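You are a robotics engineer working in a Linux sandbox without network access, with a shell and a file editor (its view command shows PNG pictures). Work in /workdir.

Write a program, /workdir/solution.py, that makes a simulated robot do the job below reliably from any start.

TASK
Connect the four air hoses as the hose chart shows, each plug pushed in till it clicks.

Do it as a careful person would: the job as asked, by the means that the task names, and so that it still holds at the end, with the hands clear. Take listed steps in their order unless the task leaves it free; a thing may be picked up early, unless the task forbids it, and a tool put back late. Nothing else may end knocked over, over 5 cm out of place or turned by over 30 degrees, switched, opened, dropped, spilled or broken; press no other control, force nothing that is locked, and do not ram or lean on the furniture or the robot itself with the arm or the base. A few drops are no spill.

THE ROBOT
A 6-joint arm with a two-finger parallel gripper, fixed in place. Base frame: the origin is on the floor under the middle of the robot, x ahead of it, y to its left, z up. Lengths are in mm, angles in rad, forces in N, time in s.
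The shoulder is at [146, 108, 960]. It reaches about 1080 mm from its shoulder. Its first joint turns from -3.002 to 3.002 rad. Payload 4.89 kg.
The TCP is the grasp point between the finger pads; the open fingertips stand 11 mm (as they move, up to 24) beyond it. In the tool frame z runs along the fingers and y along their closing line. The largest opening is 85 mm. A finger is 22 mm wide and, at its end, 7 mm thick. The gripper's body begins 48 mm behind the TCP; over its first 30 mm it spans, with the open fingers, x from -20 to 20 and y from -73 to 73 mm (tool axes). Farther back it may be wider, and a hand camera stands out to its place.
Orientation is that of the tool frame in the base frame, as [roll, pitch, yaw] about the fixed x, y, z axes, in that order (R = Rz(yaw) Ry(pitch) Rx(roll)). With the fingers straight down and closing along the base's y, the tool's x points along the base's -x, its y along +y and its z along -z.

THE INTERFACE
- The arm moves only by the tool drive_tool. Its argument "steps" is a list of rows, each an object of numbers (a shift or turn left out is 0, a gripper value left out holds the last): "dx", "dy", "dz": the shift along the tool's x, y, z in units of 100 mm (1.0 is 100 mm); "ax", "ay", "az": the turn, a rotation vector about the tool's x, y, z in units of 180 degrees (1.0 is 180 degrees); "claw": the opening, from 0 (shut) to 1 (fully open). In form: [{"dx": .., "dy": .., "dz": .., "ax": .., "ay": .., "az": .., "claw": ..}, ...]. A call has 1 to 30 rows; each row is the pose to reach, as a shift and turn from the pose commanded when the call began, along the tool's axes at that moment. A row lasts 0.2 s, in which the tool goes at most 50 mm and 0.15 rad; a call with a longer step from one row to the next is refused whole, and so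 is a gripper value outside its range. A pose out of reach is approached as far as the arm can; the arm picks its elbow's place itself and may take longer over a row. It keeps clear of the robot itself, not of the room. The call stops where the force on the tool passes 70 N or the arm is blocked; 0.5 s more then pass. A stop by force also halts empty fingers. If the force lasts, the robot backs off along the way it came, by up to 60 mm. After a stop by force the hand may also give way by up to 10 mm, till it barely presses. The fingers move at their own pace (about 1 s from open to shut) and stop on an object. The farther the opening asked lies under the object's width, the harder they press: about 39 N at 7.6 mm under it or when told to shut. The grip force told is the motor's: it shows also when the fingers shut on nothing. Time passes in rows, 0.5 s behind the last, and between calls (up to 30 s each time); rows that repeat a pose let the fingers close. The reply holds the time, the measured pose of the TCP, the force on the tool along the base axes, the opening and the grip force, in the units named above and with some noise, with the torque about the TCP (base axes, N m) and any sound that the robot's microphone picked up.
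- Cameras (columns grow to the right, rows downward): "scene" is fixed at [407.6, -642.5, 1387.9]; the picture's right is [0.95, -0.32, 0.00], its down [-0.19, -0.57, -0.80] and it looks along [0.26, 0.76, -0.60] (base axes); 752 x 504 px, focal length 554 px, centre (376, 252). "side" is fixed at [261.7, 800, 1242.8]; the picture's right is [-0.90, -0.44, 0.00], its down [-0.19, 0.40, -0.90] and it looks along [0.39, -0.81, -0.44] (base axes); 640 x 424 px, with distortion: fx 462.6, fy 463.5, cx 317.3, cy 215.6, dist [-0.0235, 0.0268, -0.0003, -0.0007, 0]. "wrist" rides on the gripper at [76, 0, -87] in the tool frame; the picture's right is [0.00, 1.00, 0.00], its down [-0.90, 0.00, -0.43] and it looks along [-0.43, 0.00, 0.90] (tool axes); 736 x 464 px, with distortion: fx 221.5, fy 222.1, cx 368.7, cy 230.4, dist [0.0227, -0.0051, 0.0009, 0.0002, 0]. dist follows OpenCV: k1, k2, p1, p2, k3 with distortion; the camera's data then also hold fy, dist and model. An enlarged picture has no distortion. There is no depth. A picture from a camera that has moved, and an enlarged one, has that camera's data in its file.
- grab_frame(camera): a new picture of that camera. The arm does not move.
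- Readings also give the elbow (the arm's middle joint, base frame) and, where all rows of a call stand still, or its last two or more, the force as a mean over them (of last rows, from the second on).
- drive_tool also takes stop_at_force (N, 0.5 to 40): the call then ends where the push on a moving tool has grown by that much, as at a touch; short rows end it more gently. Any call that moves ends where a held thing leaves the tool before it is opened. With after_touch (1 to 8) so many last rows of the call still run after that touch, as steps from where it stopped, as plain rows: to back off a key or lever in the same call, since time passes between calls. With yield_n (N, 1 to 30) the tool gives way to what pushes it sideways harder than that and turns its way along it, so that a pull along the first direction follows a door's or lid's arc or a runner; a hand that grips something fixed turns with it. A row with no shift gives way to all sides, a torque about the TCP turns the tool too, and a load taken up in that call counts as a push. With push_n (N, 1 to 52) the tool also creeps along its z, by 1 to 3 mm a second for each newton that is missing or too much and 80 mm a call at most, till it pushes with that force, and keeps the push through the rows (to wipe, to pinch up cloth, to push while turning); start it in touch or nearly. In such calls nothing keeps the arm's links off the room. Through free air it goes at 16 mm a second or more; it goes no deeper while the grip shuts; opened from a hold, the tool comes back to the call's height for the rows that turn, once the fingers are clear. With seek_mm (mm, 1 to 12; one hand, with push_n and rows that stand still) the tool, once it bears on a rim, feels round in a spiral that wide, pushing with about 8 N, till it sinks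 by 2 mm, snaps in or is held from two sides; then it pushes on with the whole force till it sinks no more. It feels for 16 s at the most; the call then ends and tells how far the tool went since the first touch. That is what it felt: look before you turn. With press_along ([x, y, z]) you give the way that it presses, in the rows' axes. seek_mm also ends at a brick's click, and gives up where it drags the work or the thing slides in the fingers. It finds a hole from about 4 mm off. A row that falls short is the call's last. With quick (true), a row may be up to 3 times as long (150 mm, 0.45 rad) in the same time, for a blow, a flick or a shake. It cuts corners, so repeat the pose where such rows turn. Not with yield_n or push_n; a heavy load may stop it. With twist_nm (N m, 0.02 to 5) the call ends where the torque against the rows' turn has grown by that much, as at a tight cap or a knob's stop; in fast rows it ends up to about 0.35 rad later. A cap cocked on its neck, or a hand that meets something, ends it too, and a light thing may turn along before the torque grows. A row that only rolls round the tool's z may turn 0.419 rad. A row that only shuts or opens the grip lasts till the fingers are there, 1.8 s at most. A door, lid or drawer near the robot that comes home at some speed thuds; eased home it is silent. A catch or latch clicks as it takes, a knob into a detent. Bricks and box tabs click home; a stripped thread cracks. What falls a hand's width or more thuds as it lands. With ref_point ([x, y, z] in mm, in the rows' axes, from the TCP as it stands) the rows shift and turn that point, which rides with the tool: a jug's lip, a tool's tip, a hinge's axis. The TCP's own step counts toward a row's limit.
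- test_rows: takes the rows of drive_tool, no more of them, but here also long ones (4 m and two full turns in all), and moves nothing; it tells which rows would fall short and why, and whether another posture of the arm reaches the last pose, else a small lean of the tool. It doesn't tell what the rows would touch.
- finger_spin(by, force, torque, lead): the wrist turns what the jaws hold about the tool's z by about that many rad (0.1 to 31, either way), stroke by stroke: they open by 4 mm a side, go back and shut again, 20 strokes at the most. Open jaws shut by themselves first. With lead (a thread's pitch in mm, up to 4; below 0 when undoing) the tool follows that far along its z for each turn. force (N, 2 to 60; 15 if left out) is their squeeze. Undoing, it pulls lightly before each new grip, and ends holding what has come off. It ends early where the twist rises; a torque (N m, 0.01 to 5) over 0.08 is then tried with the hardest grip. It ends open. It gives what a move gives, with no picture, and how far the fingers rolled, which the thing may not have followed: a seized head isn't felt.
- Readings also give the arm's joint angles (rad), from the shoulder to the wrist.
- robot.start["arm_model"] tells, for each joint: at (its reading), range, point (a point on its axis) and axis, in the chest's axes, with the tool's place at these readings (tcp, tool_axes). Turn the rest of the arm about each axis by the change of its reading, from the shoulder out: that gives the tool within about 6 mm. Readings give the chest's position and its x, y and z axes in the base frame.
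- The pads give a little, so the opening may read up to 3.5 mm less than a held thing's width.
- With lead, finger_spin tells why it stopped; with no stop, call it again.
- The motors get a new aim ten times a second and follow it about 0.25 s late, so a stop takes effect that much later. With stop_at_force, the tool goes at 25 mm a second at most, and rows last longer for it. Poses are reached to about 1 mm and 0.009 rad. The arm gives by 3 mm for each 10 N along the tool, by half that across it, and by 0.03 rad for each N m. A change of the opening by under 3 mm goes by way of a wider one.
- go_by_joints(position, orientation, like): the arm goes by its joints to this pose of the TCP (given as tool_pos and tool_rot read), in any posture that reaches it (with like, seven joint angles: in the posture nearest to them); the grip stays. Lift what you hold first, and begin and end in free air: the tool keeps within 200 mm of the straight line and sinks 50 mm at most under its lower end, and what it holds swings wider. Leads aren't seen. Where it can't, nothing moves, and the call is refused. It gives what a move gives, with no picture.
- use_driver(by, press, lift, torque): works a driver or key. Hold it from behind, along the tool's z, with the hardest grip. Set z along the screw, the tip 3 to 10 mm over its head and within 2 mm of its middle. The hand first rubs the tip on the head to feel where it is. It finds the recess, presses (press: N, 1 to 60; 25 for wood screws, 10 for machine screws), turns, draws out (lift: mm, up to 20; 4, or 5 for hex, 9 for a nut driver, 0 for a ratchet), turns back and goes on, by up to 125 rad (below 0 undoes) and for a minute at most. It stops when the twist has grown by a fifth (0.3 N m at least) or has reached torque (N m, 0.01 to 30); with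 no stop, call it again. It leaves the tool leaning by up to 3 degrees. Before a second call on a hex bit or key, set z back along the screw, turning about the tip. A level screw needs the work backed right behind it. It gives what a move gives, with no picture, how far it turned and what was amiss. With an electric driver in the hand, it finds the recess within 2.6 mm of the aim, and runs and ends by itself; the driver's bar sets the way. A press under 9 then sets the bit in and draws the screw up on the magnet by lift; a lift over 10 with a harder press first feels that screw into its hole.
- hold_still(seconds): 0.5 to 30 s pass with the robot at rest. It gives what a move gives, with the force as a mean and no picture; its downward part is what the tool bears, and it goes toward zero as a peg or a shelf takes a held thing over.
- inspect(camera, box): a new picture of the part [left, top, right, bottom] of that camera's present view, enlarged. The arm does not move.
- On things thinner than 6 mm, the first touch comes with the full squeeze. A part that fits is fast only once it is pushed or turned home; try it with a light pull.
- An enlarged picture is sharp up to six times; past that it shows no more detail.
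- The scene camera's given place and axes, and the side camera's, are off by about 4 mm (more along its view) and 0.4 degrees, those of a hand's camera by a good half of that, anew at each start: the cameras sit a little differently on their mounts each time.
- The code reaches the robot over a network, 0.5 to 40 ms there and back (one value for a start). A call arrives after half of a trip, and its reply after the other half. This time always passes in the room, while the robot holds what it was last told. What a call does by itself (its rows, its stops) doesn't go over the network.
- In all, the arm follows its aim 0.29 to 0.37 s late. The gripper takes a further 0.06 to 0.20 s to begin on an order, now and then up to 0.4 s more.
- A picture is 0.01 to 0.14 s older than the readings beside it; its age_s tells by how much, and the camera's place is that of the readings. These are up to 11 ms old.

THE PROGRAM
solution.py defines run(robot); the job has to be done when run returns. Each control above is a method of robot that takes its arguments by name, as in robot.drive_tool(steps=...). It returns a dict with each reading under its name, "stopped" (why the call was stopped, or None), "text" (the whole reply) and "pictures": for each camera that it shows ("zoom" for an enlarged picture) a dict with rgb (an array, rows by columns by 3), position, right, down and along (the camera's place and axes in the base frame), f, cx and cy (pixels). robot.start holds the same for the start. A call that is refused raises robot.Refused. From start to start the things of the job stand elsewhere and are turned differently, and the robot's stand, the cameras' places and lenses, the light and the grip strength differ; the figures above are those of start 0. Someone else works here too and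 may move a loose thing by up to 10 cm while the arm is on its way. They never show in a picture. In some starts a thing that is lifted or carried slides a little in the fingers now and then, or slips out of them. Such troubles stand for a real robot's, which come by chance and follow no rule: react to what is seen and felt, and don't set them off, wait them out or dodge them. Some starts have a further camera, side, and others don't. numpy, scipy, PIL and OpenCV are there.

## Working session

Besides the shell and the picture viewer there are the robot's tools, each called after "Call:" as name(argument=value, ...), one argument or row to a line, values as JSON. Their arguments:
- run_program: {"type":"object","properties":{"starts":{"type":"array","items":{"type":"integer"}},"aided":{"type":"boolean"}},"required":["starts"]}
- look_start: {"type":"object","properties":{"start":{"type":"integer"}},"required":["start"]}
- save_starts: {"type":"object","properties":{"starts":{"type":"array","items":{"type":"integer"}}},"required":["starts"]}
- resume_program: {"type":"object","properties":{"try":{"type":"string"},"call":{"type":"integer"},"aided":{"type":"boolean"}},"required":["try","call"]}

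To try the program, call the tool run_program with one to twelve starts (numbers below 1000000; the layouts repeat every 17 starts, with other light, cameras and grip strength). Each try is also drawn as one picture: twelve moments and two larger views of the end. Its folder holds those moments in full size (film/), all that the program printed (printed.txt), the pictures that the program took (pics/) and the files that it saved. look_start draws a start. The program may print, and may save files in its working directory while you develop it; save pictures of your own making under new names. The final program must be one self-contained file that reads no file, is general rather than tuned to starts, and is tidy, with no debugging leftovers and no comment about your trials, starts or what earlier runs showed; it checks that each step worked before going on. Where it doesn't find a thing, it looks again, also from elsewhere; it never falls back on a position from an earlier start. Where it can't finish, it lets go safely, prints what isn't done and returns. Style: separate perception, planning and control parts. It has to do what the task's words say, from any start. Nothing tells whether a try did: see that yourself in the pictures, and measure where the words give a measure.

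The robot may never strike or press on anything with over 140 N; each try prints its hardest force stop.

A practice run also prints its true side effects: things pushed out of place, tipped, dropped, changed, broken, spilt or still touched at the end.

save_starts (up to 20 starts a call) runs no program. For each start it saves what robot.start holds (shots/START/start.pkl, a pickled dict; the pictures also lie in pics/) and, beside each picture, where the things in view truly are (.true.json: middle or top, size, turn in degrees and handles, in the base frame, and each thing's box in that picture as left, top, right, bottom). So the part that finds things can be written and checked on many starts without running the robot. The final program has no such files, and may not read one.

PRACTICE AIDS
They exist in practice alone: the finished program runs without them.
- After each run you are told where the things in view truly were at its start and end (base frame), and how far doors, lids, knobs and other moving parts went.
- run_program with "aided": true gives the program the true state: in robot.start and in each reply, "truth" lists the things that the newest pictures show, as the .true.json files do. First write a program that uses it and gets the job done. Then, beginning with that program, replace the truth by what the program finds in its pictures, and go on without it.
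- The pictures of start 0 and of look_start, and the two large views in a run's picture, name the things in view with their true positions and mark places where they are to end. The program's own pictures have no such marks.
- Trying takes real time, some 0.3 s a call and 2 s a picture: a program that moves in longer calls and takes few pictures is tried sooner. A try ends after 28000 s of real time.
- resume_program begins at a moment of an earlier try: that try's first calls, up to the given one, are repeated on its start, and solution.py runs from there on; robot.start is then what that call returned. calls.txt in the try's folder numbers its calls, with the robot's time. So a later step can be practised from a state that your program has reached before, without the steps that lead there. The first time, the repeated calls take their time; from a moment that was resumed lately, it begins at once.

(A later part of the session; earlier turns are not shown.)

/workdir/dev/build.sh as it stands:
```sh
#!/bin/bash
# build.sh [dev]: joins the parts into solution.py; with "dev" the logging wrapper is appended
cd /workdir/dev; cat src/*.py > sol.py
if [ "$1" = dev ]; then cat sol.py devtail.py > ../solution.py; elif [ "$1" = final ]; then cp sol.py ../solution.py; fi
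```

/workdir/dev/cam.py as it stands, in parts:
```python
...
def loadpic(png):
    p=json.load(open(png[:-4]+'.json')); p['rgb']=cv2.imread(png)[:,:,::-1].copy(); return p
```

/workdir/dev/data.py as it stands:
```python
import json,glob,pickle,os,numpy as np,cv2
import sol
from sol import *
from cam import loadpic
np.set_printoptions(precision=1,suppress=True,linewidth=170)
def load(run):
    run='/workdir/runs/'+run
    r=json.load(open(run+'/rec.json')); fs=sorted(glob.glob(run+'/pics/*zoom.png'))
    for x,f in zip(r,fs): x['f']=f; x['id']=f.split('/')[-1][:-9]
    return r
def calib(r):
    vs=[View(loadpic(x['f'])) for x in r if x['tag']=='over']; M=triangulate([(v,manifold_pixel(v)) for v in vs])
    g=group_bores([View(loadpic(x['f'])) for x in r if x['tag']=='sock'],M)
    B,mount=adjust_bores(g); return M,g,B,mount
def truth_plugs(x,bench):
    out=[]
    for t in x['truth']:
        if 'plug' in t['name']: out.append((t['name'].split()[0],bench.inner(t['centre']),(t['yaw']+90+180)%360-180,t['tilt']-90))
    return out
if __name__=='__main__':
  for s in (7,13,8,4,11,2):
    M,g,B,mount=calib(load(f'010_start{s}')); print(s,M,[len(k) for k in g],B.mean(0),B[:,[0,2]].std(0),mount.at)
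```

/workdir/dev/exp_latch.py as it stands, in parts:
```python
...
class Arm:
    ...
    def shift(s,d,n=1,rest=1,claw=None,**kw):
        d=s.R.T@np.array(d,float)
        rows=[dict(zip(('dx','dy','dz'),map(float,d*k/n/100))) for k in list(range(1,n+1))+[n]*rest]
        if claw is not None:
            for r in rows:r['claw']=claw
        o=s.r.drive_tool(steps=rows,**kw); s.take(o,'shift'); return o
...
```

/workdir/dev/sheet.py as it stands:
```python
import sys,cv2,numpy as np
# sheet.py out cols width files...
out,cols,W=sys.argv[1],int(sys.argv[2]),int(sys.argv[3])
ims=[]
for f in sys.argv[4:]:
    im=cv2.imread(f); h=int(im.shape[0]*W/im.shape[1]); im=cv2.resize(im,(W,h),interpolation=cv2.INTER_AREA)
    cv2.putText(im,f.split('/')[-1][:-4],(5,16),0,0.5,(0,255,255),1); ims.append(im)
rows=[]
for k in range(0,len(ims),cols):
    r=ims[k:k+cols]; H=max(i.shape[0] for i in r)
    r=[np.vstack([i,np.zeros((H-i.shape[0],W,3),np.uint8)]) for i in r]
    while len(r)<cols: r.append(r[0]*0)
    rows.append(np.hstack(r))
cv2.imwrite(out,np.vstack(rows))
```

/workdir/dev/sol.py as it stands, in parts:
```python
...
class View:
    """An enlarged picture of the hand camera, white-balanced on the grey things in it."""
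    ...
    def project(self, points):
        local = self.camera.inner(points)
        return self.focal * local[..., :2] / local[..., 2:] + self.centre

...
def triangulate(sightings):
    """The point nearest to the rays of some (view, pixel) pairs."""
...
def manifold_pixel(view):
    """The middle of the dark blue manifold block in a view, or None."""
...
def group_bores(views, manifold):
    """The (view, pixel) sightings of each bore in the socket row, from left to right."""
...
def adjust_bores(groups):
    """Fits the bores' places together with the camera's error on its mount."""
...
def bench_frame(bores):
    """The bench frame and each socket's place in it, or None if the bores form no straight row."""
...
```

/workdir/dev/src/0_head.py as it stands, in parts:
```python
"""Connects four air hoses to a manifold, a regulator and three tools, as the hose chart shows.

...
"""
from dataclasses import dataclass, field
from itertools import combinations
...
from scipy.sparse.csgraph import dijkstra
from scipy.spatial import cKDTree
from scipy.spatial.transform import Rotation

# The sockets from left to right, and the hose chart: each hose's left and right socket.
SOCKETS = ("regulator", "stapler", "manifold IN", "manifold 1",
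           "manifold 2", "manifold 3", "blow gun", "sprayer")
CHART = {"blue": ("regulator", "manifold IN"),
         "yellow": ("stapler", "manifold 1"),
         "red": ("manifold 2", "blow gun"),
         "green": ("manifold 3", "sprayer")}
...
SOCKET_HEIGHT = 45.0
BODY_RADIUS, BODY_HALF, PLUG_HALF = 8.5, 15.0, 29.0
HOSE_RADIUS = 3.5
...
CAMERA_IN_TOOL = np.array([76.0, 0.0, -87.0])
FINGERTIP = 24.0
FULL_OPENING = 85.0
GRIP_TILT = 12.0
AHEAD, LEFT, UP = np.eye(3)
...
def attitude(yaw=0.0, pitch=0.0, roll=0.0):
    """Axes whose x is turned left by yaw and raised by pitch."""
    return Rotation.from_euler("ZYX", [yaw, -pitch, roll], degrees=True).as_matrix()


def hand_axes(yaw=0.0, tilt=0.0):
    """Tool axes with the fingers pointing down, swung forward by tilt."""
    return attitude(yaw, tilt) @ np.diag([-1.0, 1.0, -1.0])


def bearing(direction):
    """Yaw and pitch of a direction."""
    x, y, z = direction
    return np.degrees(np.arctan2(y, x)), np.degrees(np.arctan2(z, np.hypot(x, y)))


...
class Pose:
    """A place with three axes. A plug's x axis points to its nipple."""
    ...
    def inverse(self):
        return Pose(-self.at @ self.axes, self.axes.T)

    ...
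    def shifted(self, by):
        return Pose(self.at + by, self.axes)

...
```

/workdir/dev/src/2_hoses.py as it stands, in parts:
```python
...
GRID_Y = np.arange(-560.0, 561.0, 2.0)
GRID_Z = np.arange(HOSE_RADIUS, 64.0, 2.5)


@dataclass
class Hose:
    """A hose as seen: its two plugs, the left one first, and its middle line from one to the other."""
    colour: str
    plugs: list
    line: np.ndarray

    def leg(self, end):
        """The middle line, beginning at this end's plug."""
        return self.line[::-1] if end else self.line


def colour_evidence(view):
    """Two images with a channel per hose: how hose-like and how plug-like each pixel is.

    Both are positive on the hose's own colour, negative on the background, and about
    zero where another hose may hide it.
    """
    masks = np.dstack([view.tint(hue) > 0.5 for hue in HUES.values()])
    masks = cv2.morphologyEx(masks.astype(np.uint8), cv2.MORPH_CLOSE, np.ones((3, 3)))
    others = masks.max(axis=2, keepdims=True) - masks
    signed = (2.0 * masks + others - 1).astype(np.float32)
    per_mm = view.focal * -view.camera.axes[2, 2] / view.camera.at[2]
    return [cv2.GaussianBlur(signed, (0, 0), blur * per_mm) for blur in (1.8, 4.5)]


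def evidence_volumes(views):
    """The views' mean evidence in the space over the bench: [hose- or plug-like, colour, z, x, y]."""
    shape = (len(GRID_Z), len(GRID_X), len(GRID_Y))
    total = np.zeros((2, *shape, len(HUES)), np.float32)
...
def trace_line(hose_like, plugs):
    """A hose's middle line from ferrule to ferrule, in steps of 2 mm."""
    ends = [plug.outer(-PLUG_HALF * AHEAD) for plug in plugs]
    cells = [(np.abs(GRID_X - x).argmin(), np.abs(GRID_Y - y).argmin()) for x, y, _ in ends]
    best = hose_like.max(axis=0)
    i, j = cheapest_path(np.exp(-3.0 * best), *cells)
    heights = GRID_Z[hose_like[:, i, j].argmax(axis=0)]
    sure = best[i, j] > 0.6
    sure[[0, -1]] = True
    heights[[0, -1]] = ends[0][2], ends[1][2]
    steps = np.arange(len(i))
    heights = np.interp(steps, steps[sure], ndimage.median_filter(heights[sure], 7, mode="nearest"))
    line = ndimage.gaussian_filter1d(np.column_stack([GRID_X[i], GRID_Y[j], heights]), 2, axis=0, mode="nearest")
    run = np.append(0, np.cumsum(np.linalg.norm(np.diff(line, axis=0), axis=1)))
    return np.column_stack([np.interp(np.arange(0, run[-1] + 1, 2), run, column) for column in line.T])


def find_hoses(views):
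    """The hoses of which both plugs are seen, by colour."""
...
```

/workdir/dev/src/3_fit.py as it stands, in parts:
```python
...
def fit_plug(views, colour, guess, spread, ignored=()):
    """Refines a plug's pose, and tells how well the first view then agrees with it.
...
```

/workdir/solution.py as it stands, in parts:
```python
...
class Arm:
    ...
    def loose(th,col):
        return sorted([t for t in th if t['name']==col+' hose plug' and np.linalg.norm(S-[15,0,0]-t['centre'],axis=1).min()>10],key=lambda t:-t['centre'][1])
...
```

```bash
cd /workdir/dev; python3 - <<'E'
s=open('src/2_hoses.py').read()
a=s.index('@dataclass\nclass Hose'); b=s.index('def colour_evidence')
s=s[:a]+'''@dataclass
class Hose:
    """A hose as seen: its two plugs and its middle line from nipple to nipple, the left end first."""
    colour: str
    plugs: list
    line: np.ndarray

    def leg(self, end):
        """The middle line, beginning at the nipple of this end."""
        return self.line[::-1] if end else self.line

    def turned_round(self):
        return Hose(self.colour, self.plugs[::-1], self.line[::-1])

    def radii(self):
        """The half thickness at each point of the line."""
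        steps = np.arange(len(self.line))
        behind_plug = np.minimum(steps, steps[::-1]) * LINE_STEP - PLUG_HALF
        return np.select([np.abs(behind_plug) <= BODY_HALF - 4, behind_plug <= PLUG_HALF],
                         [BODY_RADIUS, 5.0], HOSE_RADIUS)


'''+s[b:]
s=s.replace("GRID_Z = np.arange(HOSE_RADIUS, 64.0, 2.5)\n","GRID_Z = np.arange(HOSE_RADIUS, 64.0, 2.5)\nLINE_STEP = 2.0\n")
s=s.replace('"""A hose\'s middle line from ferrule to ferrule, in steps of 2 mm."""','"""A hose\'s middle line from nipple to nipple, in even steps."""')
s=s.replace("""    run = np.append(0, np.cumsum""","""    line = np.vstack([plugs[0].outer(PLUG_HALF * AHEAD), ends[0], line[3:-3],
                      ends[1], plugs[1].outer(PLUG_HALF * AHEAD)])
    run = np.append(0, np.cumsum""")
s=s.replace("np.arange(0, run[-1] + 1, 2)","np.arange(0, run[-1] + 1, LINE_STEP)")
s+='''@dataclass
class Crossing:
    """A place where one hose passes over another; upper_end is the upper one's end nearer to it."""
    at: np.ndarray
    upper: str
    lower: str
    upper_end: int
    lower_end: int


def find_crossings(first, second):
    """Where two hoses cross, the crossing nearest to the sockets first."""
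    def cross(a, b):
        return a[..., 0] * b[..., 1] - a[..., 1] * b[..., 0]

    a, b = first.line, second.line
    step_a, step_b, gap = np.diff(a, axis=0)[:, None], np.diff(b, axis=0)[None], b[None, :-1] - a[:-1, None]
    area = cross(step_a, step_b) + 1e-9
    along_a, along_b = cross(gap, step_b) / area, cross(gap, step_a) / area
    crossings = []
    for i, j in np.argwhere((along_a >= 0) & (along_a < 1) & (along_b >= 0) & (along_b < 1)):
        if abs(a[i, 2] - b[j, 2]) > 2.5:
            sides = [(first.colour, int(i > len(a) / 2)), (second.colour, int(j > len(b) / 2))]
            (upper, upper_end), (lower, lower_end) = sides if a[i, 2] > b[j, 2] else sides[::-1]
            crossings.append(Crossing(a[i], upper, lower, upper_end, lower_end))
    return sorted(crossings, key=lambda crossing: -crossing.at[0])


'''
open('src/2_hoses.py','w').write(s)
s=open('src/0_head.py').read()
s=s.replace("from scipy.spatial import cKDTree\n","").replace("from dataclasses import","from collections import Counter\nfrom dataclasses import")
open('src/0_head.py','w').write(s)
s=open('src/3_fit.py').read()
s+='''def block(xs, ys, zs):
    return np.array([[x, y, z] for x in xs for y in ys for z in zs], float)


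def fit_lying_plug(views, colour, guess):
    """The pose of a loose plug, or None if the first view doesn't show it there."""
    pose, agreement = fit_plug(views, colour, guess, np.array([4, 4, 4, 15, 10, 10]))
    if agreement < 0.7 or np.linalg.norm(pose.at - guess.at) > 8:
        return None
    return Pose(pose.at, attitude(*bearing(pose.axes[:, 0])))


def fit_held_plug(view, colour, tool, expected):
    """The pose of the plug between the fingers, or None if it isn't seen there.

    One view can't tell a shift along the plug from one up or down; both show as the former.
    """
    fingers = [tool.outer(block((-11, 11), (7 * side, 30 * side), (-15, FINGERTIP))) for side in (1, -1)]
    pose, agreement = fit_plug([view], colour, expected, np.array([5, 0.7, 0.05, 15, 10, 1]), fingers)
    return Pose(pose.at, attitude(*bearing(pose.axes[:, 0]))) if agreement > 0.65 else None


def seating_gap(view, colour, socket):
    """How far a plug stands out from its socket, or None if it isn't seen there."""
    brass = socket + block((-1, 25), (-14, 14), (-12, 12))
    home = Pose(socket - BODY_HALF * AHEAD)
    pose, agreement = fit_plug([view], colour, home, np.array([5, 0.7, 0.05, 15, 0.5, 2]), [brass])
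    return home.at[0] - pose.at[0] if agreement > 0.6 else None


'''
open('src/3_fit.py','w').write(s)
E
cat > src/4_plan.py <<'E'
# ======================================================================================
# Planning
# ======================================================================================

# A connected hose hangs in the air, and a plug holds only a light pull. In this order no plug
# has to be carried across a hanging hose, and none comes to lie under one.
ORDER = ("manifold 1", "manifold 2", "regulator", "manifold IN",
         "stapler", "sprayer", "manifold 3", "blow gun")
END_FOR = {socket: (colour, end) for colour, pair in CHART.items() for end, socket in enumerate(pair)}

# Each hose's side of the bench (+1 is left), and how far out its plugs must lie while it is loose.
LANES = {"blue": (1, 250.0), "yellow": (1, 25.0), "red": (-1, 25.0), "green": (-1, 250.0)}
# How far out a plug lies best while it waits for its socket.
WAITING = {"manifold 1": 40.0, "manifold 2": -40.0, "stapler": 158.0, "blow gun": -158.0,
           "manifold IN": 255.0, "manifold 3": -255.0, "regulator": 380.0, "sprayer": -380.0}
LANE_X, WAITING_X, FARTHEST_Y = -115.0, -85.0, 505.0
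PLUG_SPACING = 120.0
BODY_OPENING, HOSE_OPENING = 27.0, 18.0
SHIFTS_PER_PLUG, TRIES_PER_SOCKET = 7, 8


@dataclass
class Shift:
    """Lay a plug down elsewhere. It is held by its body, or by the hose where behind isn't 0."""
    colour: str
    plug: Pose
    handle: Pose
    behind: float
    goal: np.ndarray
    height: float


@dataclass
class Connect:
    """Push a plug into a socket, after carrying it there at this height."""
    colour: str
    plug: Pose
    socket: str
    height: float


class Scene:
    """One survey of the bench, with what follows from it."""

    def __init__(self, hoses, sockets):
        self.hoses, self.sockets, self.filled = dict(hoses), sockets, set()
        for colour, hose in hoses.items():
            for end, socket in enumerate(CHART[colour]):
                for index, plug in enumerate(hose.plugs):
                    if np.all(np.abs(plug.at - sockets[socket]) < [29, 7, 8]):
                        self.filled.add(socket)
                        self.hoses[colour] = hose if index == end else hose.turned_round()
        self.crossings = [crossing for pair in combinations(self.hoses.values(), 2)
                          for crossing in find_crossings(*pair)]

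    def plug(self, colour, end):
        return self.hoses[colour].plugs[end]

    def is_loose(self, colour):
        return colour in self.hoses and not self.filled & set(CHART[colour])

    def lies_on(self, upper, lower):
        return any((c.upper, c.lower) == (upper, lower) for c in self.crossings)

    def obstacles(self, colour, end):
        """Points with radii: the other hoses, this hose beyond its leg, and the row of fittings."""
        row = np.outer(np.arange(-340, 341, 4.0), LEFT)
        groups = [(row + [3, 0, 55], np.full(len(row), 3.0)), (row + [20, 0, 110], np.full(len(row), 3.0))]
        for hose in self.hoses.values():
            own_leg = int(190 / LINE_STEP) if hose.colour == colour else 0
            groups.append((hose.leg(end)[own_leg:], hose.radii()[own_leg:]))
        return (np.concatenate(parts) for parts in zip(*groups))

    def clearance(self, colour, end, handle, opening):
        """The room that the fingers have on their way down to a handle."""
        points, radii = self.obstacles(colour, end)
        level = Pose(handle.at * [1, 1, 0], attitude(bearing(handle.axes[:, 0])[0]))
        along, across, height = level.inner(points).T
        over_tips = height + radii - max(handle.at[2] - 6, 1)
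        half_width = opening / 2 + np.interp(over_tips, [2, 8, 35, 72], [7.5, 14, 14, 36])
        beside = np.abs(across) - half_width
        beyond = np.maximum(along - 11, -11 - 0.22 * over_tips - along)
        return np.min(np.where(over_tips > 0, np.maximum(beside, beyond) - radii, np.inf))

    def can_grip_body(self, colour, end):
        return self.clearance(colour, end, self.plug(colour, end), BODY_OPENING) > 1

    def handles(self, colour, end):
        """Where an end can be gripped, as (pose, distance behind the plug), the best first."""
        if self.can_grip_body(colour, end):
            yield self.plug(colour, end), 0.0
        leg = self.hoses[colour].leg(end)
        for behind in np.arange(42.0, 125.0, 8.0):
            k = int((PLUG_HALF + behind) / LINE_STEP)
            handle = Pose(leg[k], attitude(bearing(leg[k - 5] - leg[k + 5])[0]))
            if self.clearance(colour, end, handle, HOSE_OPENING) > 2:
                yield handle, behind

    def height_to_clear(self, colour, start, goal):
        """The height at which a carried plug passes over the other hoses on a straight way."""
        way = np.linspace(start[:2], goal[:2], 40)
        tops = [0.0]
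        for hose in self.hoses.values():
            if hose.colour != colour:
                near = np.linalg.norm(hose.line[:, None, :2] - way, axis=2).min(axis=1) < 35
                tops.extend((hose.line[:, 2] + hose.radii())[near])
        return max(tops) + 22


class Planner:
    """Chooses the next action. A wish is (colour, end, x, y): that plug should lie there."""

    def __init__(self):
        self.shifts, self.tries = Counter(), Counter()

    def next_action(self, scene):
        """Tidies the loose hoses first and then fills the sockets in order; None if nothing is left to try."""
        due = [socket for socket in ORDER if socket not in scene.filled
               and END_FOR[socket][0] in scene.hoses and self.tries[socket] < TRIES_PER_SOCKET]
        if not due:
            return None
        wishes = [*unhooking(scene), *separating(scene), *lane_keeping(scene), *waiting(scene, due[0])]
        action = self.first_shift(scene, wishes)
        for socket in due:
            action = action or self.connection(scene, socket) or self.first_shift(scene, freeing(scene, socket))
        return action

    def first_shift(self, scene, wishes):
        for colour, end, x, y in wishes:
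            plug = scene.plug(colour, end)
            goal = np.array([x, np.clip(y, -FARTHEST_Y, FARTHEST_Y), BODY_RADIUS])
            if self.shifts[colour, end] < SHIFTS_PER_PLUG and np.linalg.norm(goal - plug.at) > 10:
                for handle, behind in scene.handles(colour, end):
                    self.shifts[colour, end] += 1
                    height = max(scene.height_to_clear(colour, plug.at, goal), 30) + 0.15 * behind
                    return Shift(colour, plug, handle, behind, goal, height)
        return None

    def connection(self, scene, socket):
        colour, end = END_FOR[socket]
        if not scene.can_grip_body(colour, end):
            return None
        self.tries[socket] += 1
        plug = scene.plug(colour, end)
        height = scene.height_to_clear(colour, plug.at, scene.sockets[socket] - 65 * AHEAD)
        return Connect(colour, plug, socket, max(height, SOCKET_HEIGHT))


def loose_pairs(scene):
    """The crossings of each two loose hoses that have any."""
    for pair in combinations(filter(scene.is_loose, CHART), 2):
        crossings = [c for c in scene.crossings if {c.upper, c.lower} == set(pair)]
        if crossings:
            yield crossings


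def unhooking(scene):
    """Where two hoses wind round each other, the plug on top is laid back across the other."""
    for crossings in loose_pairs(scene):
        first = crossings[0]
        if any(c.upper != first.upper for c in crossings):
            upper, lower = scene.plug(first.upper, first.upper_end), scene.plug(first.lower, first.lower_end)
            side = np.sign(lower.at[1] - upper.at[1])
            yield first.upper, first.upper_end, min(upper.at[0], WAITING_X), lower.at[1] + 50 * side


def separating(scene):
    """A hose that lies on another is taken off it, toward its own side of that one."""
    colours = list(CHART)
    for crossings in loose_pairs(scene):
        upper, lower = crossings[-1].upper, crossings[-1].lower
        side = 1 if colours.index(upper) < colours.index(lower) else -1
        yield from making_way(scene, upper, side, np.max(side * scene.hoses[lower].line[:, 1]) + 30, True)


def lane_keeping(scene):
    for colour, (side, limit) in LANES.items():
        if scene.is_loose(colour):
            yield from making_way(scene, colour, side, limit)


def making_way(scene, colour, side, limit, overlapping=False):
    """The wishes that bring a loose hose out to one side beyond a limit, its neighbours there first."""
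    trailing, leading = sorted((0, 1), key=lambda end: side * scene.plug(colour, end).at[1])
    inner, outer = (side * scene.plug(colour, end).at[1] for end in (trailing, leading))
    if inner >= limit and not overlapping:
        return
    target = max(limit + 15, inner + 25 * overlapping)
    row = list(CHART)[::-side]
    for neighbour in row[row.index(colour) + 1:][:1]:
        if scene.is_loose(neighbour) and not scene.lies_on(colour, neighbour):
            yield from making_way(scene, neighbour, side, target + PLUG_SPACING + 45)
    if any(c.lower == colour and not scene.is_loose(c.upper) for c in scene.crossings):
        yield colour, leading, LANE_X, side * max(target + 200, outer + 40)  # drags it out from under
        return
    spread = (colour, leading, LANE_X, side * min(target + PLUG_SPACING, inner + 180))
    follow = (colour, trailing, LANE_X, side * target)
    yield from (spread, follow) if outer < min(target + 85, inner + 150) else (follow, spread)


def waiting(scene, next_socket):
    """An inner hose's free plug has to lie where the outer hose's loop will leave it open."""
    for socket in ("stapler", "blow gun"):
        colour, end = END_FOR[socket]
        if colour in scene.hoses and not scene.is_loose(colour) and socket not in scene.filled | {next_socket}:
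            x, y, _ = scene.plug(colour, end).at
            if abs(y - WAITING[socket]) > 28 or x < WAITING_X - 35:
                yield colour, end, WAITING_X, WAITING[socket]


def freeing(scene, socket):
    """For a plug without room for the fingers: it goes to its waiting place, or its neighbours to theirs."""
    wanted = scene.plug(*END_FOR[socket]).at
    free = {name: np.linalg.norm(scene.plug(*END_FOR[name]).at - wanted) for name in SOCKETS
            if name not in scene.filled and END_FOR[name][0] in scene.hoses}
    for name in sorted(free, key=free.get):
        if free[name] < 90:
            yield *END_FOR[name], WAITING_X, WAITING[name]


E
cat > src/5_ctrl.py <<'E'
# ======================================================================================
# Control: the arm
# ======================================================================================

# The tool's pose on a plug that it holds, and on a hose.
PLUG_GRIP = Pose(np.array([-5.5, 0.0, 19.5]), hand_axes(0, GRIP_TILT))
HOSE_GRIP = Pose(np.array([0.0, 0.0, 19.0]), hand_axes())
CLEAR_HEIGHT = 125.0


class Setback(Exception):
    """A step didn't work. The hand lets go, and the next survey shows how things stand."""


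class Arm:
    """Moves the tool and takes pictures, in the bench frame once that is known."""

    def __init__(self, robot):
        self.robot, self.reply = robot, robot.start
        self.bench, self.mount = Pose(), Pose()

    @property
    def tool(self):
        axes = Rotation.from_euler("xyz", self.reply["tool_rot"]).as_matrix()
        return self.bench.inverse() @ Pose(np.array(self.reply["tool_pos"], float), axes)

    @property
    def gap(self):
        return self.reply["finger_gap"]

    def drive(self, rows, **options):
        """Runs some rows, and tells whether they ran to their end."""
        self.reply = self.robot.drive_tool(steps=rows, **options)
        return self.reply["stopped"] is None

    def move(self, target, step=45.0, opening=None, **options):
        """Goes straight to a pose in rows of this length, and tells whether nothing stopped it."""
        change = self.tool.inverse() @ target
        turn = Rotation.from_matrix(change.axes).as_rotvec()
        count = max(1, np.ceil(np.linalg.norm(change.at) / step), np.ceil(np.linalg.norm(turn) / 0.12))
        whole = np.concatenate([change.at / 100, turn / np.pi])
        shares = np.append(np.linspace(0, 1, min(int(count), 29) + 1)[1:], 1)
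        rows = [dict(zip(("dx", "dy", "dz", "ax", "ay", "az"), (whole * share).tolist())) for share in shares]
        if opening is not None:
            rows = [{**row, "claw": opening / FULL_OPENING} for row in rows]
        return self.drive(rows, **options)

    def go(self, target, step=45.0, **options):
        """A move through free air, which has to arrive."""
        if not self.move(target, step, **options) or np.linalg.norm(self.tool.at - target.at) > 10:
            raise Setback("the hand didn't get where it was sent")

    def settle(self, target, tolerance=0.6):
        """Corrects the pose until it is this near to the target."""
        for _ in range(4):
            if np.linalg.norm(self.tool.at - target.at) < tolerance:
                return
            self.go(target)

    def set_opening(self, opening):
        self.drive([{"claw": opening / FULL_OPENING}])

    def look(self, box):
        return View(self.robot.inspect(camera="wrist", box=box)["pictures"]["zoom"], self.bench, self.mount)


def camera_pose(at, yaw, tilt):
    """The tool pose that puts the camera at a place."""
    axes = hand_axes(yaw, tilt)
    return Pose(np.asarray(at, float) - axes @ CAMERA_IN_TOOL, axes)


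# ======================================================================================
# Control: looking
# ======================================================================================

WHOLE_BOX, SOCKET_BOX, BENCH_BOX = [0, 0, 736, 464], [178, 90, 558, 300], [138, 0, 598, 290]
HOVER_BOX, HAND_BOX, SEAT_BOX = [288, 150, 448, 250], [306, 226, 430, 304], [288, 130, 448, 230]


def locate_manifold(arm):
    """The manifold's rough place in the base frame, from two views or more."""
    sightings = []
    for x, y in ((580, -20), (580, 300), (520, 140), (520, -300), (520, 520)):
        arm.move(Pose(np.array([x, y, 1000.0]), hand_axes(0, 28)), opening=FULL_OPENING)
        view = arm.look(WHOLE_BOX)
        pixel = manifold_pixel(view)
        for earlier in sightings if pixel is not None else ():
            point = triangulate([earlier, (view, pixel)])
            if np.linalg.norm(view.project(point) - pixel) < 8 and 600 < point[2] < 900:
                return point
        if pixel is not None:
            sightings.append((view, pixel))
    return None


def locate_sockets(arm):
    """Measures the socket row, sets the arm's frames by it, and returns the sockets' places."""
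    manifold = locate_manifold(arm)
    if manifold is None:
        return None
    # Stations before the row: (offset to the left, yaw, tilt, distance before the manifold, height over it).
    stations = [(290, 22, 32, 105, 45), (255, -12, 17, 105, 55), (105, 18, 32, 115, 45), (45, -15, 22, 110, 50)]
    stations += [(-y, -yaw, *rest) for y, yaw, *rest in reversed(stations)]
    views = []
    for mirror, further in ((1, 0), (-1, 0), (0, 25)):
        for y, yaw, tilt, before, over in stations:
            arm.move(Pose(manifold + [-before - further, y, over], hand_axes(mirror * yaw, tilt)))
            views.append(arm.look(SOCKET_BOX))
        stations.reverse()
        groups = group_bores(views, manifold)
        if len(groups) == len(SOCKETS):
            bores, mount = adjust_bores(groups)
            row = bench_frame(bores)
            if row:
                arm.mount, (arm.bench, sockets) = mount, row
                return sockets
    return None


def survey(arm):
    """Looks over the bench, from further places too if a hose is missing. Returns the views and hoses."""
    views, hoses = [], {}
    for aside, height in ((0, 340), (60, 270), (-60, 400)):
        stations = [(x, y + aside, tilt) for y, (x, tilt) in zip(range(-375, 376, 150), 3 * [(-180, -4), (-320, 12)])]
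        for x, y, tilt in stations[::-1 if arm.tool.at[1] > 0 else 1]:
            arm.move(camera_pose([x, y, height], 0, tilt), opening=FULL_OPENING)
            views.append(arm.look(BENCH_BOX))
        hoses = find_hoses(views)
        if len(hoses) == len(CHART):
            break
    return views, hoses


def look_closely(arm, views, colour, plug, opening):
    """Hovers over a plug and returns its exact pose."""
    arm.go((plug @ PLUG_GRIP).shifted(70 * UP), opening=opening)
    exact = fit_lying_plug([arm.look(HOVER_BOX), *views], colour, plug)
    if exact is None:
        raise Setback("the plug isn't where it was seen")
    return exact


def measure_seating(arm, colour, socket):
    """How far a plug stands out from its socket, from above it."""
    arm.move(Pose(socket + [5, 0, 140], hand_axes()), opening=FULL_OPENING)
    return seating_gap(arm.look(SEAT_BOX), colour, socket)


# ======================================================================================
# Control: handling
# ======================================================================================

def take_hold(arm, grip, thickness):
    """Lowers the open fingers to a pose and closes them on something of this thickness."""
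    grip = grip.shifted(max(0.0, FINGERTIP + 1 + 11 * abs(grip.axes[2, 0]) - grip.at[2]) * UP)
    arm.go(Pose(np.append(grip.at[:2], arm.tool.at[2]), grip.axes))
    arm.go(grip.shifted(22 * UP), step=12, stop_at_force=8)
    arm.move(grip, step=5, stop_at_force=6)
    if arm.tool.at[2] > grip.at[2] + 4:
        raise Setback("the fingers landed on something")
    arm.settle(grip, 1.5)
    arm.set_opening(0)
    if not thickness - 3.5 < arm.gap < thickness + 2:
        raise Setback("the fingers hold the wrong thing")


def carry(arm, target, step=20.0):
    """Moves what the fingers hold, and gives up if it is lost or snags."""
    gap = arm.gap
    arm.go(target, step, stop_at_force=7)
    if arm.gap < gap - 4:
        raise Setback("it slipped out of the fingers")


def carry_over(arm, target, height):
    """Lifts, crosses over at this height of the tool, and comes down to the target."""
    start = arm.tool
    away_from_sockets = min(start.at[0], -60.0)
    carry(arm, Pose(np.array([away_from_sockets, start.at[1], height]), start.axes))
    carry(arm, Pose(np.append(target.at[:2], height), target.axes))
    arm.move(target, step=8, stop_at_force=6)


def let_go(arm):
    """Opens the fingers a little and lifts them clear."""
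    if arm.gap < BODY_OPENING - 3:
        arm.set_opening(BODY_OPENING if arm.gap > 10 else HOSE_OPENING)
    here = arm.tool
    if here.at[2] < CLEAR_HEIGHT:
        arm.move(Pose(np.array([here.at[0] - 5, here.at[1], CLEAR_HEIGHT]), here.axes), step=30)


def shift_plug(arm, views, shift):
    grip, opening, thickness = ((HOSE_GRIP, HOSE_OPENING, 2 * HOSE_RADIUS) if shift.behind
                                else (PLUG_GRIP, BODY_OPENING, 2 * BODY_RADIUS))
    plug = look_closely(arm, views, shift.colour, shift.plug, opening)
    take_hold(arm, (shift.handle if shift.behind else plug) @ grip, thickness)
    carry_over(arm, Pose(shift.goal - shift.behind * AHEAD) @ grip, shift.height + grip.at[2])


def check_held_plug(arm, colour, held):
    """The plug's pose in the tool frame as it is now, or None if it has slid too far to trust."""
    expected = arm.tool @ held
    seen = fit_held_plug(arm.look(HAND_BOX), colour, arm.tool, expected)
    if seen is None:
        return None
    slide = expected.inverse() @ seen
    if abs(slide.at[0]) > 3 or abs(bearing(slide.axes[:, 0])[1]) > 6:
        return None
    return arm.tool.inverse() @ seen


def enter_socket(arm, socket, held):
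    """Gets the nipple into the bore, feeling for the bore if the nipple meets the rim."""
    def with_tip_at(depth):
        return Pose(socket + (depth - PLUG_HALF) * AHEAD) @ held.inverse()

    def depth():
        return (arm.tool @ held).outer(PLUG_HALF * AHEAD)[0]

    carry(arm, with_tip_at(-6), step=10)
    arm.settle(with_tip_at(-6))
    arm.move(with_tip_at(8), step=1.5, stop_at_force=7)
    if depth() < 5:
        arm.drive([{"dx": 0.0}] * 5, push_n=8, seek_mm=5, press_along=(AHEAD @ arm.tool.axes).tolist())
    return depth() >= 5


def push_home(arm, held):
    """Pushes the plug in to its stop, and tells whether it got there."""
    def shortfall():
        return -(arm.tool @ held).outer(BODY_HALF * AHEAD)[0]

    arm.move(arm.tool.shifted((shortfall() + 10) * AHEAD), step=1.5, stop_at_force=22)
    return shortfall() < 3.5


def connect_plug(arm, views, connect, socket):
    plug = look_closely(arm, views, connect.colour, connect.plug, BODY_OPENING)
    take_hold(arm, plug @ PLUG_GRIP, 2 * BODY_RADIUS)
    picked_at = arm.tool
    held = picked_at.inverse() @ plug
    held = Pose(held.at * [1, 0, 1], PLUG_GRIP.inverse().axes)
    carry_over(arm, Pose(socket - 65 * AHEAD) @ held.inverse(), connect.height + PLUG_GRIP.at[2])
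    held = check_held_plug(arm, connect.colour, held)
    if held is not None and enter_socket(arm, socket, held) and push_home(arm, held):
        return
    arm.move(arm.tool.shifted(min(0.0, -70 - arm.tool.at[0]) * AHEAD), step=10)
    carry_over(arm, picked_at, connect.height + PLUG_GRIP.at[2])
    raise Setback("the plug was put back for a new grip")


def reseat_plug(arm, socket, gap):
    """Grips a plug that stands out from its socket and pushes it home."""
    plug = Pose(socket - (BODY_HALF + gap) * AHEAD)
    arm.go((plug @ PLUG_GRIP).shifted(60 * UP), opening=BODY_OPENING)
    take_hold(arm, plug @ PLUG_GRIP, 2 * BODY_RADIUS)
    push_home(arm, arm.tool.inverse() @ plug)


# ======================================================================================
# The job
# ======================================================================================

MOST_ACTIONS, MOST_CHECKS, GAP_ALLOWED = 70, 4, 1.0


def attempt(arm, skill, *arguments):
    """Runs a skill. However it ends, the hand is empty and clear afterwards."""
    try:
        skill(arm, *arguments)
    except (Setback, arm.robot.Refused):
        pass
    let_go(arm)


def fill_sockets(arm, sockets, planner):
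    """Acts till the planner has nothing left to try, and returns the sockets that hold their plug."""
    while True:
        views, hoses = survey(arm)
        scene = Scene(hoses, sockets)
        action = planner.next_action(scene)
        if action is None:
            return scene.filled
        if isinstance(action, Shift):
            attempt(arm, shift_plug, views, action)
        else:
            attempt(arm, connect_plug, views, action, sockets[action.socket])


def connect_hoses(arm, sockets):
    """Does the job and returns the sockets whose plug isn't home."""
    planner = Planner()
    for checks_left in reversed(range(MOST_CHECKS)):
        filled = fill_sockets(arm, sockets, planner)
        gaps = {name: measure_seating(arm, END_FOR[name][0], sockets[name]) for name in SOCKETS}
        undone = [name for name, gap in gaps.items() if gap is None or gap > GAP_ALLOWED]
        proud = [name for name in undone if name in filled and gaps[name] is not None]
        if not proud or not checks_left:
            return undone
        for name in proud:
            attempt(arm, reseat_plug, sockets[name], gaps[name])


def run(robot):
    arm = Arm(robot)
    sockets = locate_sockets(arm)
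    if sockets is None:
        print("Not done: the sockets weren't found, so no hose is connected.")
        return
    undone = connect_hoses(arm, sockets)
    arm.move(Pose(np.array([-200.0, 0.0, 250.0]), hand_axes()), opening=FULL_OPENING)
    for name in undone:
        print(f"Not done: the {END_FOR[name][0]} plug isn't home in the {name} socket.")
    if not undone:
        print("All four hoses are connected.")
E
cat > devtail.py <<'E'


# ---- dev logging (not part of the final program) ----
import json as _json, pickle as _pickle, time as _time
np.set_printoptions(precision=1, suppress=True, linewidth=200)
_LOG = open('log.txt', 'w'); _REC = []; _ST = dict(truth=[], arm=None, line='')
def _log(*a): print(*a, file=_LOG, flush=True)
def _truth(arm, near):
    ts = [t for t in _ST['truth'] if 'plug' in t['name']]
    if not ts: return ''
    t = min(ts, key=lambda t: np.linalg.norm(arm.bench.inner(t['centre']) - near))
    return f"TRUE {arm.bench.inner(t['centre'])} yaw {(t['yaw'] + 270) % 360 - 180} pitch {t['tilt'] - 90}"
def _fmt(p): return 'None' if p is None else f"{p.at} {np.array(bearing(p.axes[:, 0]))}"
_drive = Arm.drive
def drive(self, rows, **o):
    ok = _drive(self, rows, **o); r = self.reply
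    if self.tool.at[2] < 150 or not ok:
        _log('   ', r['time_s'], self.tool.at, r['force'], r['finger_gap'], r.get('heard') or '', (r['stopped'] or '')[:110], ('SEEK ' + r['text'][-400:].replace('\n', ' ')) if 'seek_mm' in o else '')
    if r.get('heard'): _ST['line'] += '*' if 'snap' in str(r['heard']) else '<' + str(r['heard'])[:12] + '>'
    if 'seek_mm' in o: _ST['line'] += '~'
    return ok
Arm.drive = drive
def look(self, box):
    o = self.robot.inspect(camera='wrist', box=box); _ST['truth'] = o.get('truth', []); _ST['arm'] = self
    tag = {id(WHOLE_BOX): 'over', id(SOCKET_BOX): 'sock', id(BENCH_BOX): 'scan', id(HOVER_BOX): 'hover', id(HAND_BOX): 'hand', id(SEAT_BOX): 'final'}.get(id(box), 'other')
    t = self.bench @ self.tool
    _REC.append(dict(tag=tag, truth=_ST['truth'], p=list(t.at), R=t.axes.tolist(), gap=self.gap)); _json.dump(_REC, open('rec.json', 'w'))
    return View(o['pictures']['zoom'], self.bench, self.mount)
Arm.look = look
def _wrap(name, show):
    f = globals()[name]
    def g(*a):
        r = f(*a); show(r, *a); return r
    globals()[name] = g
_wrap('group_bores', lambda r, *a: _log('groups', [len(g) for g in r]))
_wrap('locate_sockets', lambda r, arm: (_log('bench', arm.bench.at, bearing(arm.bench.axes[:, 0]), arm.mount.at, r and np.array(list(r.values()))[:, 1]),
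      _pickle.dump((arm.bench.at, arm.bench.axes, arm.mount.at, arm.mount.axes, r), open('calib.pkl', 'wb'))))
_wrap('fit_lying_plug', lambda r, v, c, g: _log('  lying', len(_REC) - 1, _fmt(g), '->', _fmt(r), _truth(_ST['arm'], g.at)))
_wrap('fit_held_plug', lambda r, v, c, t, e: _log('  held', len(_REC) - 1, _fmt(e), '->', _fmt(r), _truth(_ST['arm'], e.at)))
_wrap('seating_gap', lambda r, v, c, s: (_log('  gap', c, r, _truth(_ST['arm'], s)), _ST.update(line=_ST['line'] + (' None' if r is None else f' {r:.1f}'))))
_next = Planner.next_action
def next_action(self, scene):
    a = _next(self, scene)
    _log('SCENE', len(_REC) - 6, ' '.join(f"{c[0]}{[tuple(int(k) for k in p.at) for p in h.plugs]}" for c, h in scene.hoses.items()).replace(' ', ''), [f"{c.upper[0]}/{c.lower[0]}" for c in scene.crossings])
    if isinstance(a, Shift): _log('SHIFT', a.colour, a.plug.at, 'behind', a.behind, 'to', a.goal, round(a.height)); _ST['line'] += f" {a.colour[0]}{'h' if a.behind else ''}{a.goal[1]:.0f}"
    elif a: _log('CONNECT', a.colour, a.plug.at, a.socket, round(a.height)); _ST['line'] += f" [{SOCKETS.index(a.socket)}]"
    else: _ST['line'] += ' |'
    return a
Planner.next_action = next_action
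def _init(self, why):
    Exception.__init__(self, why); _log('  SETBACK', why); _ST['line'] += '!' + ''.join(w[0] for w in why.split())
Setback.__init__ = _init
_run = run
def run(robot):
    t0 = _time.time()
    try: _run(robot)
    finally: print(_ST['line'].strip(), f"t={_time.time() - t0:.0f}")
E
./build.sh dev; python3 - <<'E'
import sys; sys.path.insert(0,'/workdir/dev')
from data import *
for s in (7,13,8,4,11):
    r=load(f'010_start{s}'); M,g,B,mount=calib(r); bench=Pose(B.mean(0)*[1,0,1]+[0,(B[0,1]+B[-1,1])/2,-45])
    socks={n:np.array([0,y,45.]) for n,y in zip(SOCKETS,(310,195,75,25,-25,-75,-195,-310))}
    sc=[x for x in r if x['tag']=='scan'][:6]
    S=Scene(find_hoses([View(loadpic(x['f']),bench,mount) for x in sc]),socks); a=Planner().next_action(S)
    print(s,[(c.upper,c.lower,c.at) for c in S.crossings],type(a).__name__,a.colour,a.plug.at,getattr(a,'goal',None),[round(S.clearance(c,e,S.plug(c,e),27)) for c in CHART for e in(0,1)])
    out=[]
    for n,x in zip(SOCKETS,[x for x in r if x['tag']=='final']):
        gp=seating_gap(View(loadpic(x['f']),bench,mount),END_FOR[n][0],socks[n]); out.append(None if gp is None else round(float(gp),1))
    print(out)
E
```

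```text
7 [('yellow', 'red', array([-177.5, -152. ,   11. ])), ('yellow', 'red', array([-191.2, -154. ,   11. ])), ('yellow', 'red', array([-218.9,  -21. ,    8.5]))] Shift blue [-82.  214.    8.5] [-115.   295.2    8.5] [38, 43, 17, 12, 21, -1, 10, 84]
[-0.5, -0.4, -0.6, -0.4, -0.4, -0.8, -0.5, -0.8]
13 [] Shift blue [-134.   328.3    8.5] [-115.   385.     8.5] [84, 19, 16, 0, 1, 10, 79, 83]
[-0.4, None, -0.2, None, -0.2, -0.4, -0.4, -0.4]
8 [] Shift blue [-60.  242.    8.5] [-115.   265.     8.5] [61, 28, 32, 9, 12, 51, 40, 73]
[None, 2.6, -0.5, -0.6, -0.6, -0.4, -0.4, -0.2]
4 [('yellow', 'red', array([-263.6,   42.1,    8.5]))] Shift blue [-112.  364.    6.] [-115.   425.2    8.5] [85, 59, 21, 8, 20, 62, 84, 84]
[-0.2, -0.4, -0.3, -0.2, -0.5, -0.5, -0.5, -0.7]
11 [('red', 'yellow', array([-185.6,   18.7,    5.1])), ('yellow', 'red', array([-242.5,   17.5,   10.1]))] Shift red [-88.    0.    8.5] [-88.  104.    8.5] [60, 54, 58, 11, 11, 61, 45, 72]
[-0.1, None, -0.5, -0.3, None, -0.8, None, -1.2]
```

Call:
run_program(
  starts=[6,13,11],
  aided=true,
)

```text
start 6: the program crashed; ended at 3629 s after 1949 calls; force stops 0; side effects: none; picture: runs/011_start6/film.png
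truly, at the start (base frame, mm): blue air hose middle [605.0, 479.0, 744.0]; blue hose plug middle [715.0, 544.0, 748.0], turned -87.0 degrees; blue hose plug middle [722.0, 425.0, 748.0], turned -87.0 degrees; yellow air hose middle [636.0, 280.0, 744.0]; yellow hose plug middle [750.0, 340.0, 748.0], turned -90.0 degrees; yellow hose plug middle [750.0, 220.0, 748.0], turned -90.0 degrees; red air hose middle [637.0, 114.0, 744.0]; red hose plug middle [762.0, 147.0, 748.0], turned -103.0 degrees; red hose plug middle [735.0, 30.0, 748.0], turned -103.0 degrees; green air hose middle [644.0, -115.0, 744.0]; green hose plug middle [751.0, -43.0, 748.0], turned -84.0 degrees; green hose plug middle [764.0, -162.0, 748.0], turned -84.0 degrees
truly, at the end (base frame, mm): blue air hose middle [717.0, 477.0, 756.0]; blue hose plug middle [848.0, 515.0, 785.0], turned -90.0 degrees; blue hose plug middle [811.0, 409.0, 749.0], turned -93.0 degrees; yellow air hose middle [738.0, 315.0, 768.0]; yellow hose plug middle [848.0, 400.0, 785.0], turned -90.0 degrees; yellow hose plug middle [848.0, 230.0, 785.0], turned -90.0 degrees; red air hose middle [738.0, 95.0, 768.0]; red hose plug middle [848.0, 180.0, 785.0], turned -90.0 degrees; red hose plug middle [848.0, 10.0, 785.0], turned -90.0 degrees; green air hose middle [644.0, -115.0, 744.0]; green hose plug middle [751.0, -43.0, 748.0], turned -84.0 degrees; green hose plug middle [764.0, -162.0, 748.0], turned -84.0 degrees
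b385 b265 y40 g-200!tpiwiws g-265!tpiwiws g62!tpiwiws g-170!tpiwiws g-265!tpiwiws g58!tpiwiws g-203!tpiwiws g-200!tpiwiws g-168!tpiwiws g-265!tpiwiws g-265!tpiwiws g-265!tpiwiws [3]* g-265!tpiwiws g-265!tpiwiws [3]!tpiwiws [3]!tpiwiws [3]!tpiwiws [3]!tpiwiws [3]!tpiwiws [3]!tpiwiws [3]!tpiwiws [4]* r-158 [0]* bh255 b227!tpiwiws b227!tpiwiws bh255 bh255 bh255 yh158!tfhtwt yh158 [5]!tpiwiws [7]!tpiwiws yh158 [2]!tpiwiws yh158 y40!tpiwiws yh158 [2]!tpiwiws b-264!tpiwiws yh158 yh158 [7]!tpiwiws [2]!tpiwiws [7]!tpiwiws [7]!tpiwiws [7]!tpiwiws [7]!tpiwiws [7]!tpiwiws [7]!tpiwiws [5]!tpiwiws [5]!tpiwiws [6]* [1]~* [5]!tpiwiws [5]!tpiwiws [5]!tpiwiws [5]!tpiwiws | t=4654
Traceback (most recent call last):
  File "solution.py", line 1123, in run
    try: _run(robot)
         ~~~~^^^^^^^
  File "solution.py", line 1062, in run
    undone = connect_hoses(arm, sockets)
  File "solution.py", line 1047, in connect_hoses
    gaps = {name: measure_seating(arm, END_FOR[name][0], sockets[name]) for name in SOCKETS}
                  ~~~~~~~~~~~~~~~^^^^^^^^^^^^^^^^^^^^^^^^^^^^^^^^^^^^^^
  File "solution.py", line 897, in measure_seating
    return seating_gap(arm.look(SEAT_BOX), colour, socket)
  File "solution.py", line 1100, in g
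    r = f(*a); show(r, *a); return r
  File "solution.py", line 527, in seating_gap
    pose, agreement = fit_plug([view], colour, home, np.array([5, 0.7, 0.05, 15, 0.5, 2]), [brass])
                      ~~~~~~~~^^^^^^^^^^^^^^^^^^^^^^^^^^^^^^^^^^^^^^^^^^^^^^^^^^^^^^^^^^^^^^^^^^^^^
  File "solution.py", line 493, in fit_plug
    return pose, patches[0].agreement(pose)
                 ~~~~~~~^^^
IndexError: list index out of range

start 13: the program ran to its end; ended at 2554 s after 1356 calls; force stops 0; side effects: none; picture: runs/011_start13/film.png
truly, at the start (base frame, mm): blue air hose middle [575.0, 458.0, 744.0]; blue hose plug middle [679.0, 534.0, 748.0], turned -81.0 degrees; blue hose plug middle [697.0, 415.0, 748.0], turned -81.0 degrees; yellow air hose middle [592.0, 244.0, 746.0]; yellow hose plug middle [675.0, 352.0, 748.0], turned -65.0 degrees; yellow hose plug middle [722.0, 217.0, 748.0], turned -74.0 degrees; red air hose middle [589.0, 235.0, 744.0]; red hose plug middle [713.0, 259.0, 748.0], turned -106.0 degrees; red hose plug middle [686.0, 157.0, 748.0], turned -101.0 degrees; green air hose middle [539.0, -13.0, 744.0]; green hose plug middle [668.0, -20.0, 748.0], turned -121.0 degrees; green hose plug middle [607.0, -123.0, 748.0], turned -121.0 degrees
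truly, at the end (base frame, mm): blue air hose middle [696.0, 398.0, 772.0]; blue hose plug middle [798.0, 515.0, 785.0], turned -89.0 degrees; blue hose plug middle [798.0, 280.0, 785.0], turned -90.0 degrees; yellow air hose middle [689.0, 316.0, 766.0]; yellow hose plug middle [798.0, 400.0, 785.0], turned -90.0 degrees; yellow hose plug middle [798.0, 231.0, 785.0], turned -91.0 degrees; red air hose middle [688.0, 95.0, 768.0]; red hose plug middle [798.0, 180.0, 785.0], turned -90.0 degrees; red hose plug middle [798.0, 10.0, 785.0], turned -90.0 degrees; green air hose middle [539.0, -13.0, 744.0]; green hose plug middle [668.0, -20.0, 748.0], turned -121.0 degrees; green hose plug middle [607.0, -123.0, 748.0], turned -121.0 degrees
Not done: the green plug isn't home in the manifold 3 socket.
Not done: the green plug isn't home in the sprayer socket.
b390 b321 y192 yh141 g-220!tpiwiws r-127 g-220!tpiwiws g-166!tpiwiws g-220!tpiwiws r-40 g-202!tpiwiws g48!tpiwiws g-200!tpiwiws g79!tpiwiws g-265!thdgwiws gh64!tpiwiws g-265!tpiwiws g-265!tpiwiws g54!thdgwiws g-265!tpiwiws [3]~* y158 [4]* [0]* [2]* [1]~* [7]!tpiwiws [7]!thdgwiws [7]!tpiwiws b-180!tpiwiws [7]!tpiwiws [7]!tpiwiws [7]!tpiwiws [6]* [7]!tpiwiws [7]!tpiwiws [5]!tpiwiws [5]!thdgwiws [0]!tpiwiws [5]!tpiwiws [0]!tpiwiws [5]!tpiwiws | 0.4 0.5 0.5 1.1 0.2 None 0.2 None [0]!tpiwiws | 0.6 0.5 0.6 0.6 0.2 None 0.4 None t=3130

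start 11: the program ran to its end; ended at 1438 s after 768 calls; force stops 0; side effects: none; picture: runs/011_start11/film.png
truly, at the start (base frame, mm): blue air hose middle [675.0, 442.0, 744.0]; blue hose plug middle [803.0, 439.0, 748.0], turned -119.0 degrees; blue hose plug middle [745.0, 334.0, 748.0], turned -119.0 degrees; yellow air hose middle [647.0, 132.0, 746.0]; yellow hose plug middle [748.0, 219.0, 748.0], turned -74.0 degrees; yellow hose plug middle [764.0, 109.0, 748.0], turned -71.0 degrees; red air hose middle [655.0, 13.0, 746.0]; red hose plug middle [773.0, 56.0, 749.0], turned -100.0 degrees; red hose plug middle [764.0, -59.0, 748.0], turned -97.0 degrees; green air hose middle [604.0, -263.0, 744.0]; green hose plug middle [658.0, -146.0, 748.0], turned -52.0 degrees; green hose plug middle [731.0, -241.0, 748.0], turned -52.0 degrees
truly, at the end (base frame, mm): blue air hose middle [746.0, 248.0, 772.0]; blue hose plug middle [848.0, 365.0, 785.0], turned -89.0 degrees; blue hose plug middle [848.0, 130.0, 785.0], turned -90.0 degrees; yellow air hose middle [738.0, 165.0, 767.0]; yellow hose plug middle [848.0, 250.0, 785.0], turned -89.0 degrees; yellow hose plug middle [848.0, 80.0, 785.0], turned -90.0 degrees; red air hose middle [738.0, -55.0, 769.0]; red hose plug middle [848.0, 30.0, 785.0], turned -90.0 degrees; red hose plug middle [848.0, -140.0, 785.0], turned -90.0 degrees; green air hose middle [604.0, -263.0, 744.0]; green hose plug middle [658.0, -146.0, 748.0], turned -52.0 degrees; green hose plug middle [731.0, -241.0, 748.0], turned -52.0 degrees
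Not done: the green plug isn't home in the manifold 3 socket.
Not done: the green plug isn't home in the sprayer socket.
r104 b455 b335 y236 g-202!tpiwiws g46!tpiwiws gh67!tpiwiws y155 g58!tpiwiws g-202!thdgwiws g-204!thdgwiws g-202!tpiwiws g-220!tpiwiws g-220!tpiwiws g-220!tpiwiws g-220!tpiwiws g-220!tpiwiws g-220!tpiwiws gh-220!tpiwiws r-40 [3]* y158 [3]!tpiwiws [4]* [0]* [2]* [1]~* [0]!tpiwiws [6]* | -0.3 -0.2 -0.6 -0.7 -0.9 None -1.2 None t=1630
```

```bash
cd /workdir; grep -v "^    " runs/011_start6/log.txt | head -16 | cut -c1-260; fs=$(ls runs/011_start6/pics/*zoom.png | sed -n 11,16p); python3 dev/sheet.py dev/s.jpg 3 620 $fs; ls runs/011_start6/pics | wc -l
```

```text
groups [3, 3, 3, 3, 3, 3, 3, 3]
bench [862.3 205.7 740.7] (np.float64(-0.07009387005236586), np.float64(-0.0)) [ 0.5 -2.3  0.1] [ 310.2  194.9   75.    25.   -25.   -75.1 -195.1 -309.8]
SCENE 10 b[(-146,338,8),(-140,218,8)]y[(-110,134,8),(-110,14,8)]r[(-99,-59,8),(-126,-176,8)]g[(-356,-26,29),(-315,-39,61)] []
SHIFT blue [-146.   338.1    8.5] behind 0.0 to [-115.   385.     8.5] 30
  lying 16 [-146.   338.1    8.5] [4. 0.] -> [-146.8  339.2    7.6] [2.9 0.6] TRUE [-147.7  338.1    7.3] yaw 3.0 pitch 0
SCENE 17 b[(-112,386,6),(-137,218,8)]y[(-110,134,8),(-110,14,8)]r[(-99,-59,8),(-126,-176,8)]g[(-343,13,8),(-359,-21,16)] []
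SHIFT blue [-137.9  218.6    8.5] behind 0.0 to [-115.   265.     8.5] 30
  lying 23 [-137.9  218.6    8.5] [-16.  -0.] -> [-137.9  219.1    7.9] [-15.6   0.3] TRUE [-137.5  219.1    7.3] yaw -15.0 pitch 0
SCENE 30 b[(-112,386,6),(-114,266,8)]y[(-110,134,8),(-110,14,8)]r[(-99,-59,8),(-126,-176,8)]g[(-357,-26,36),(-312,-394,43)] []
SHIFT yellow [-110.    14.     8.5] behind 0.0 to [-115.    40.     8.5] 30
  lying 36 [-110.    14.     8.5] [0. 0.] -> [-112.4   14.3    8.2] [-0.6  0.9] TRUE [-112.3   14.1    7.3] yaw 0.0 pitch 0
SCENE 37 b[(-112,386,6),(-114,266,8)]y[(-112,134,8),(-114,40,8)]r[(-99,-59,8),(-126,-176,8)]g[(-362,-19,16),(-354,-28,35)] []
SHIFT green [-354.5  -28.4   35.2] behind 0.0 to [-115.  -200.     8.5] 39
  lying 43 [-354.5  -28.4   35.2] [-164.  -16.] -> None TRUE [-114.3   39.1    7.3] yaw 2.0 pitch 0
  SETBACK the plug isn't where it was seen
SCENE 44 b[(-112,386,6),(-114,266,8)]y[(-112,134,8),(-112,40,8)]r[(-99,-59,8),(-126,-176,8)]g[(-363,-19,15),(-309,-434,47)] []
1712
```

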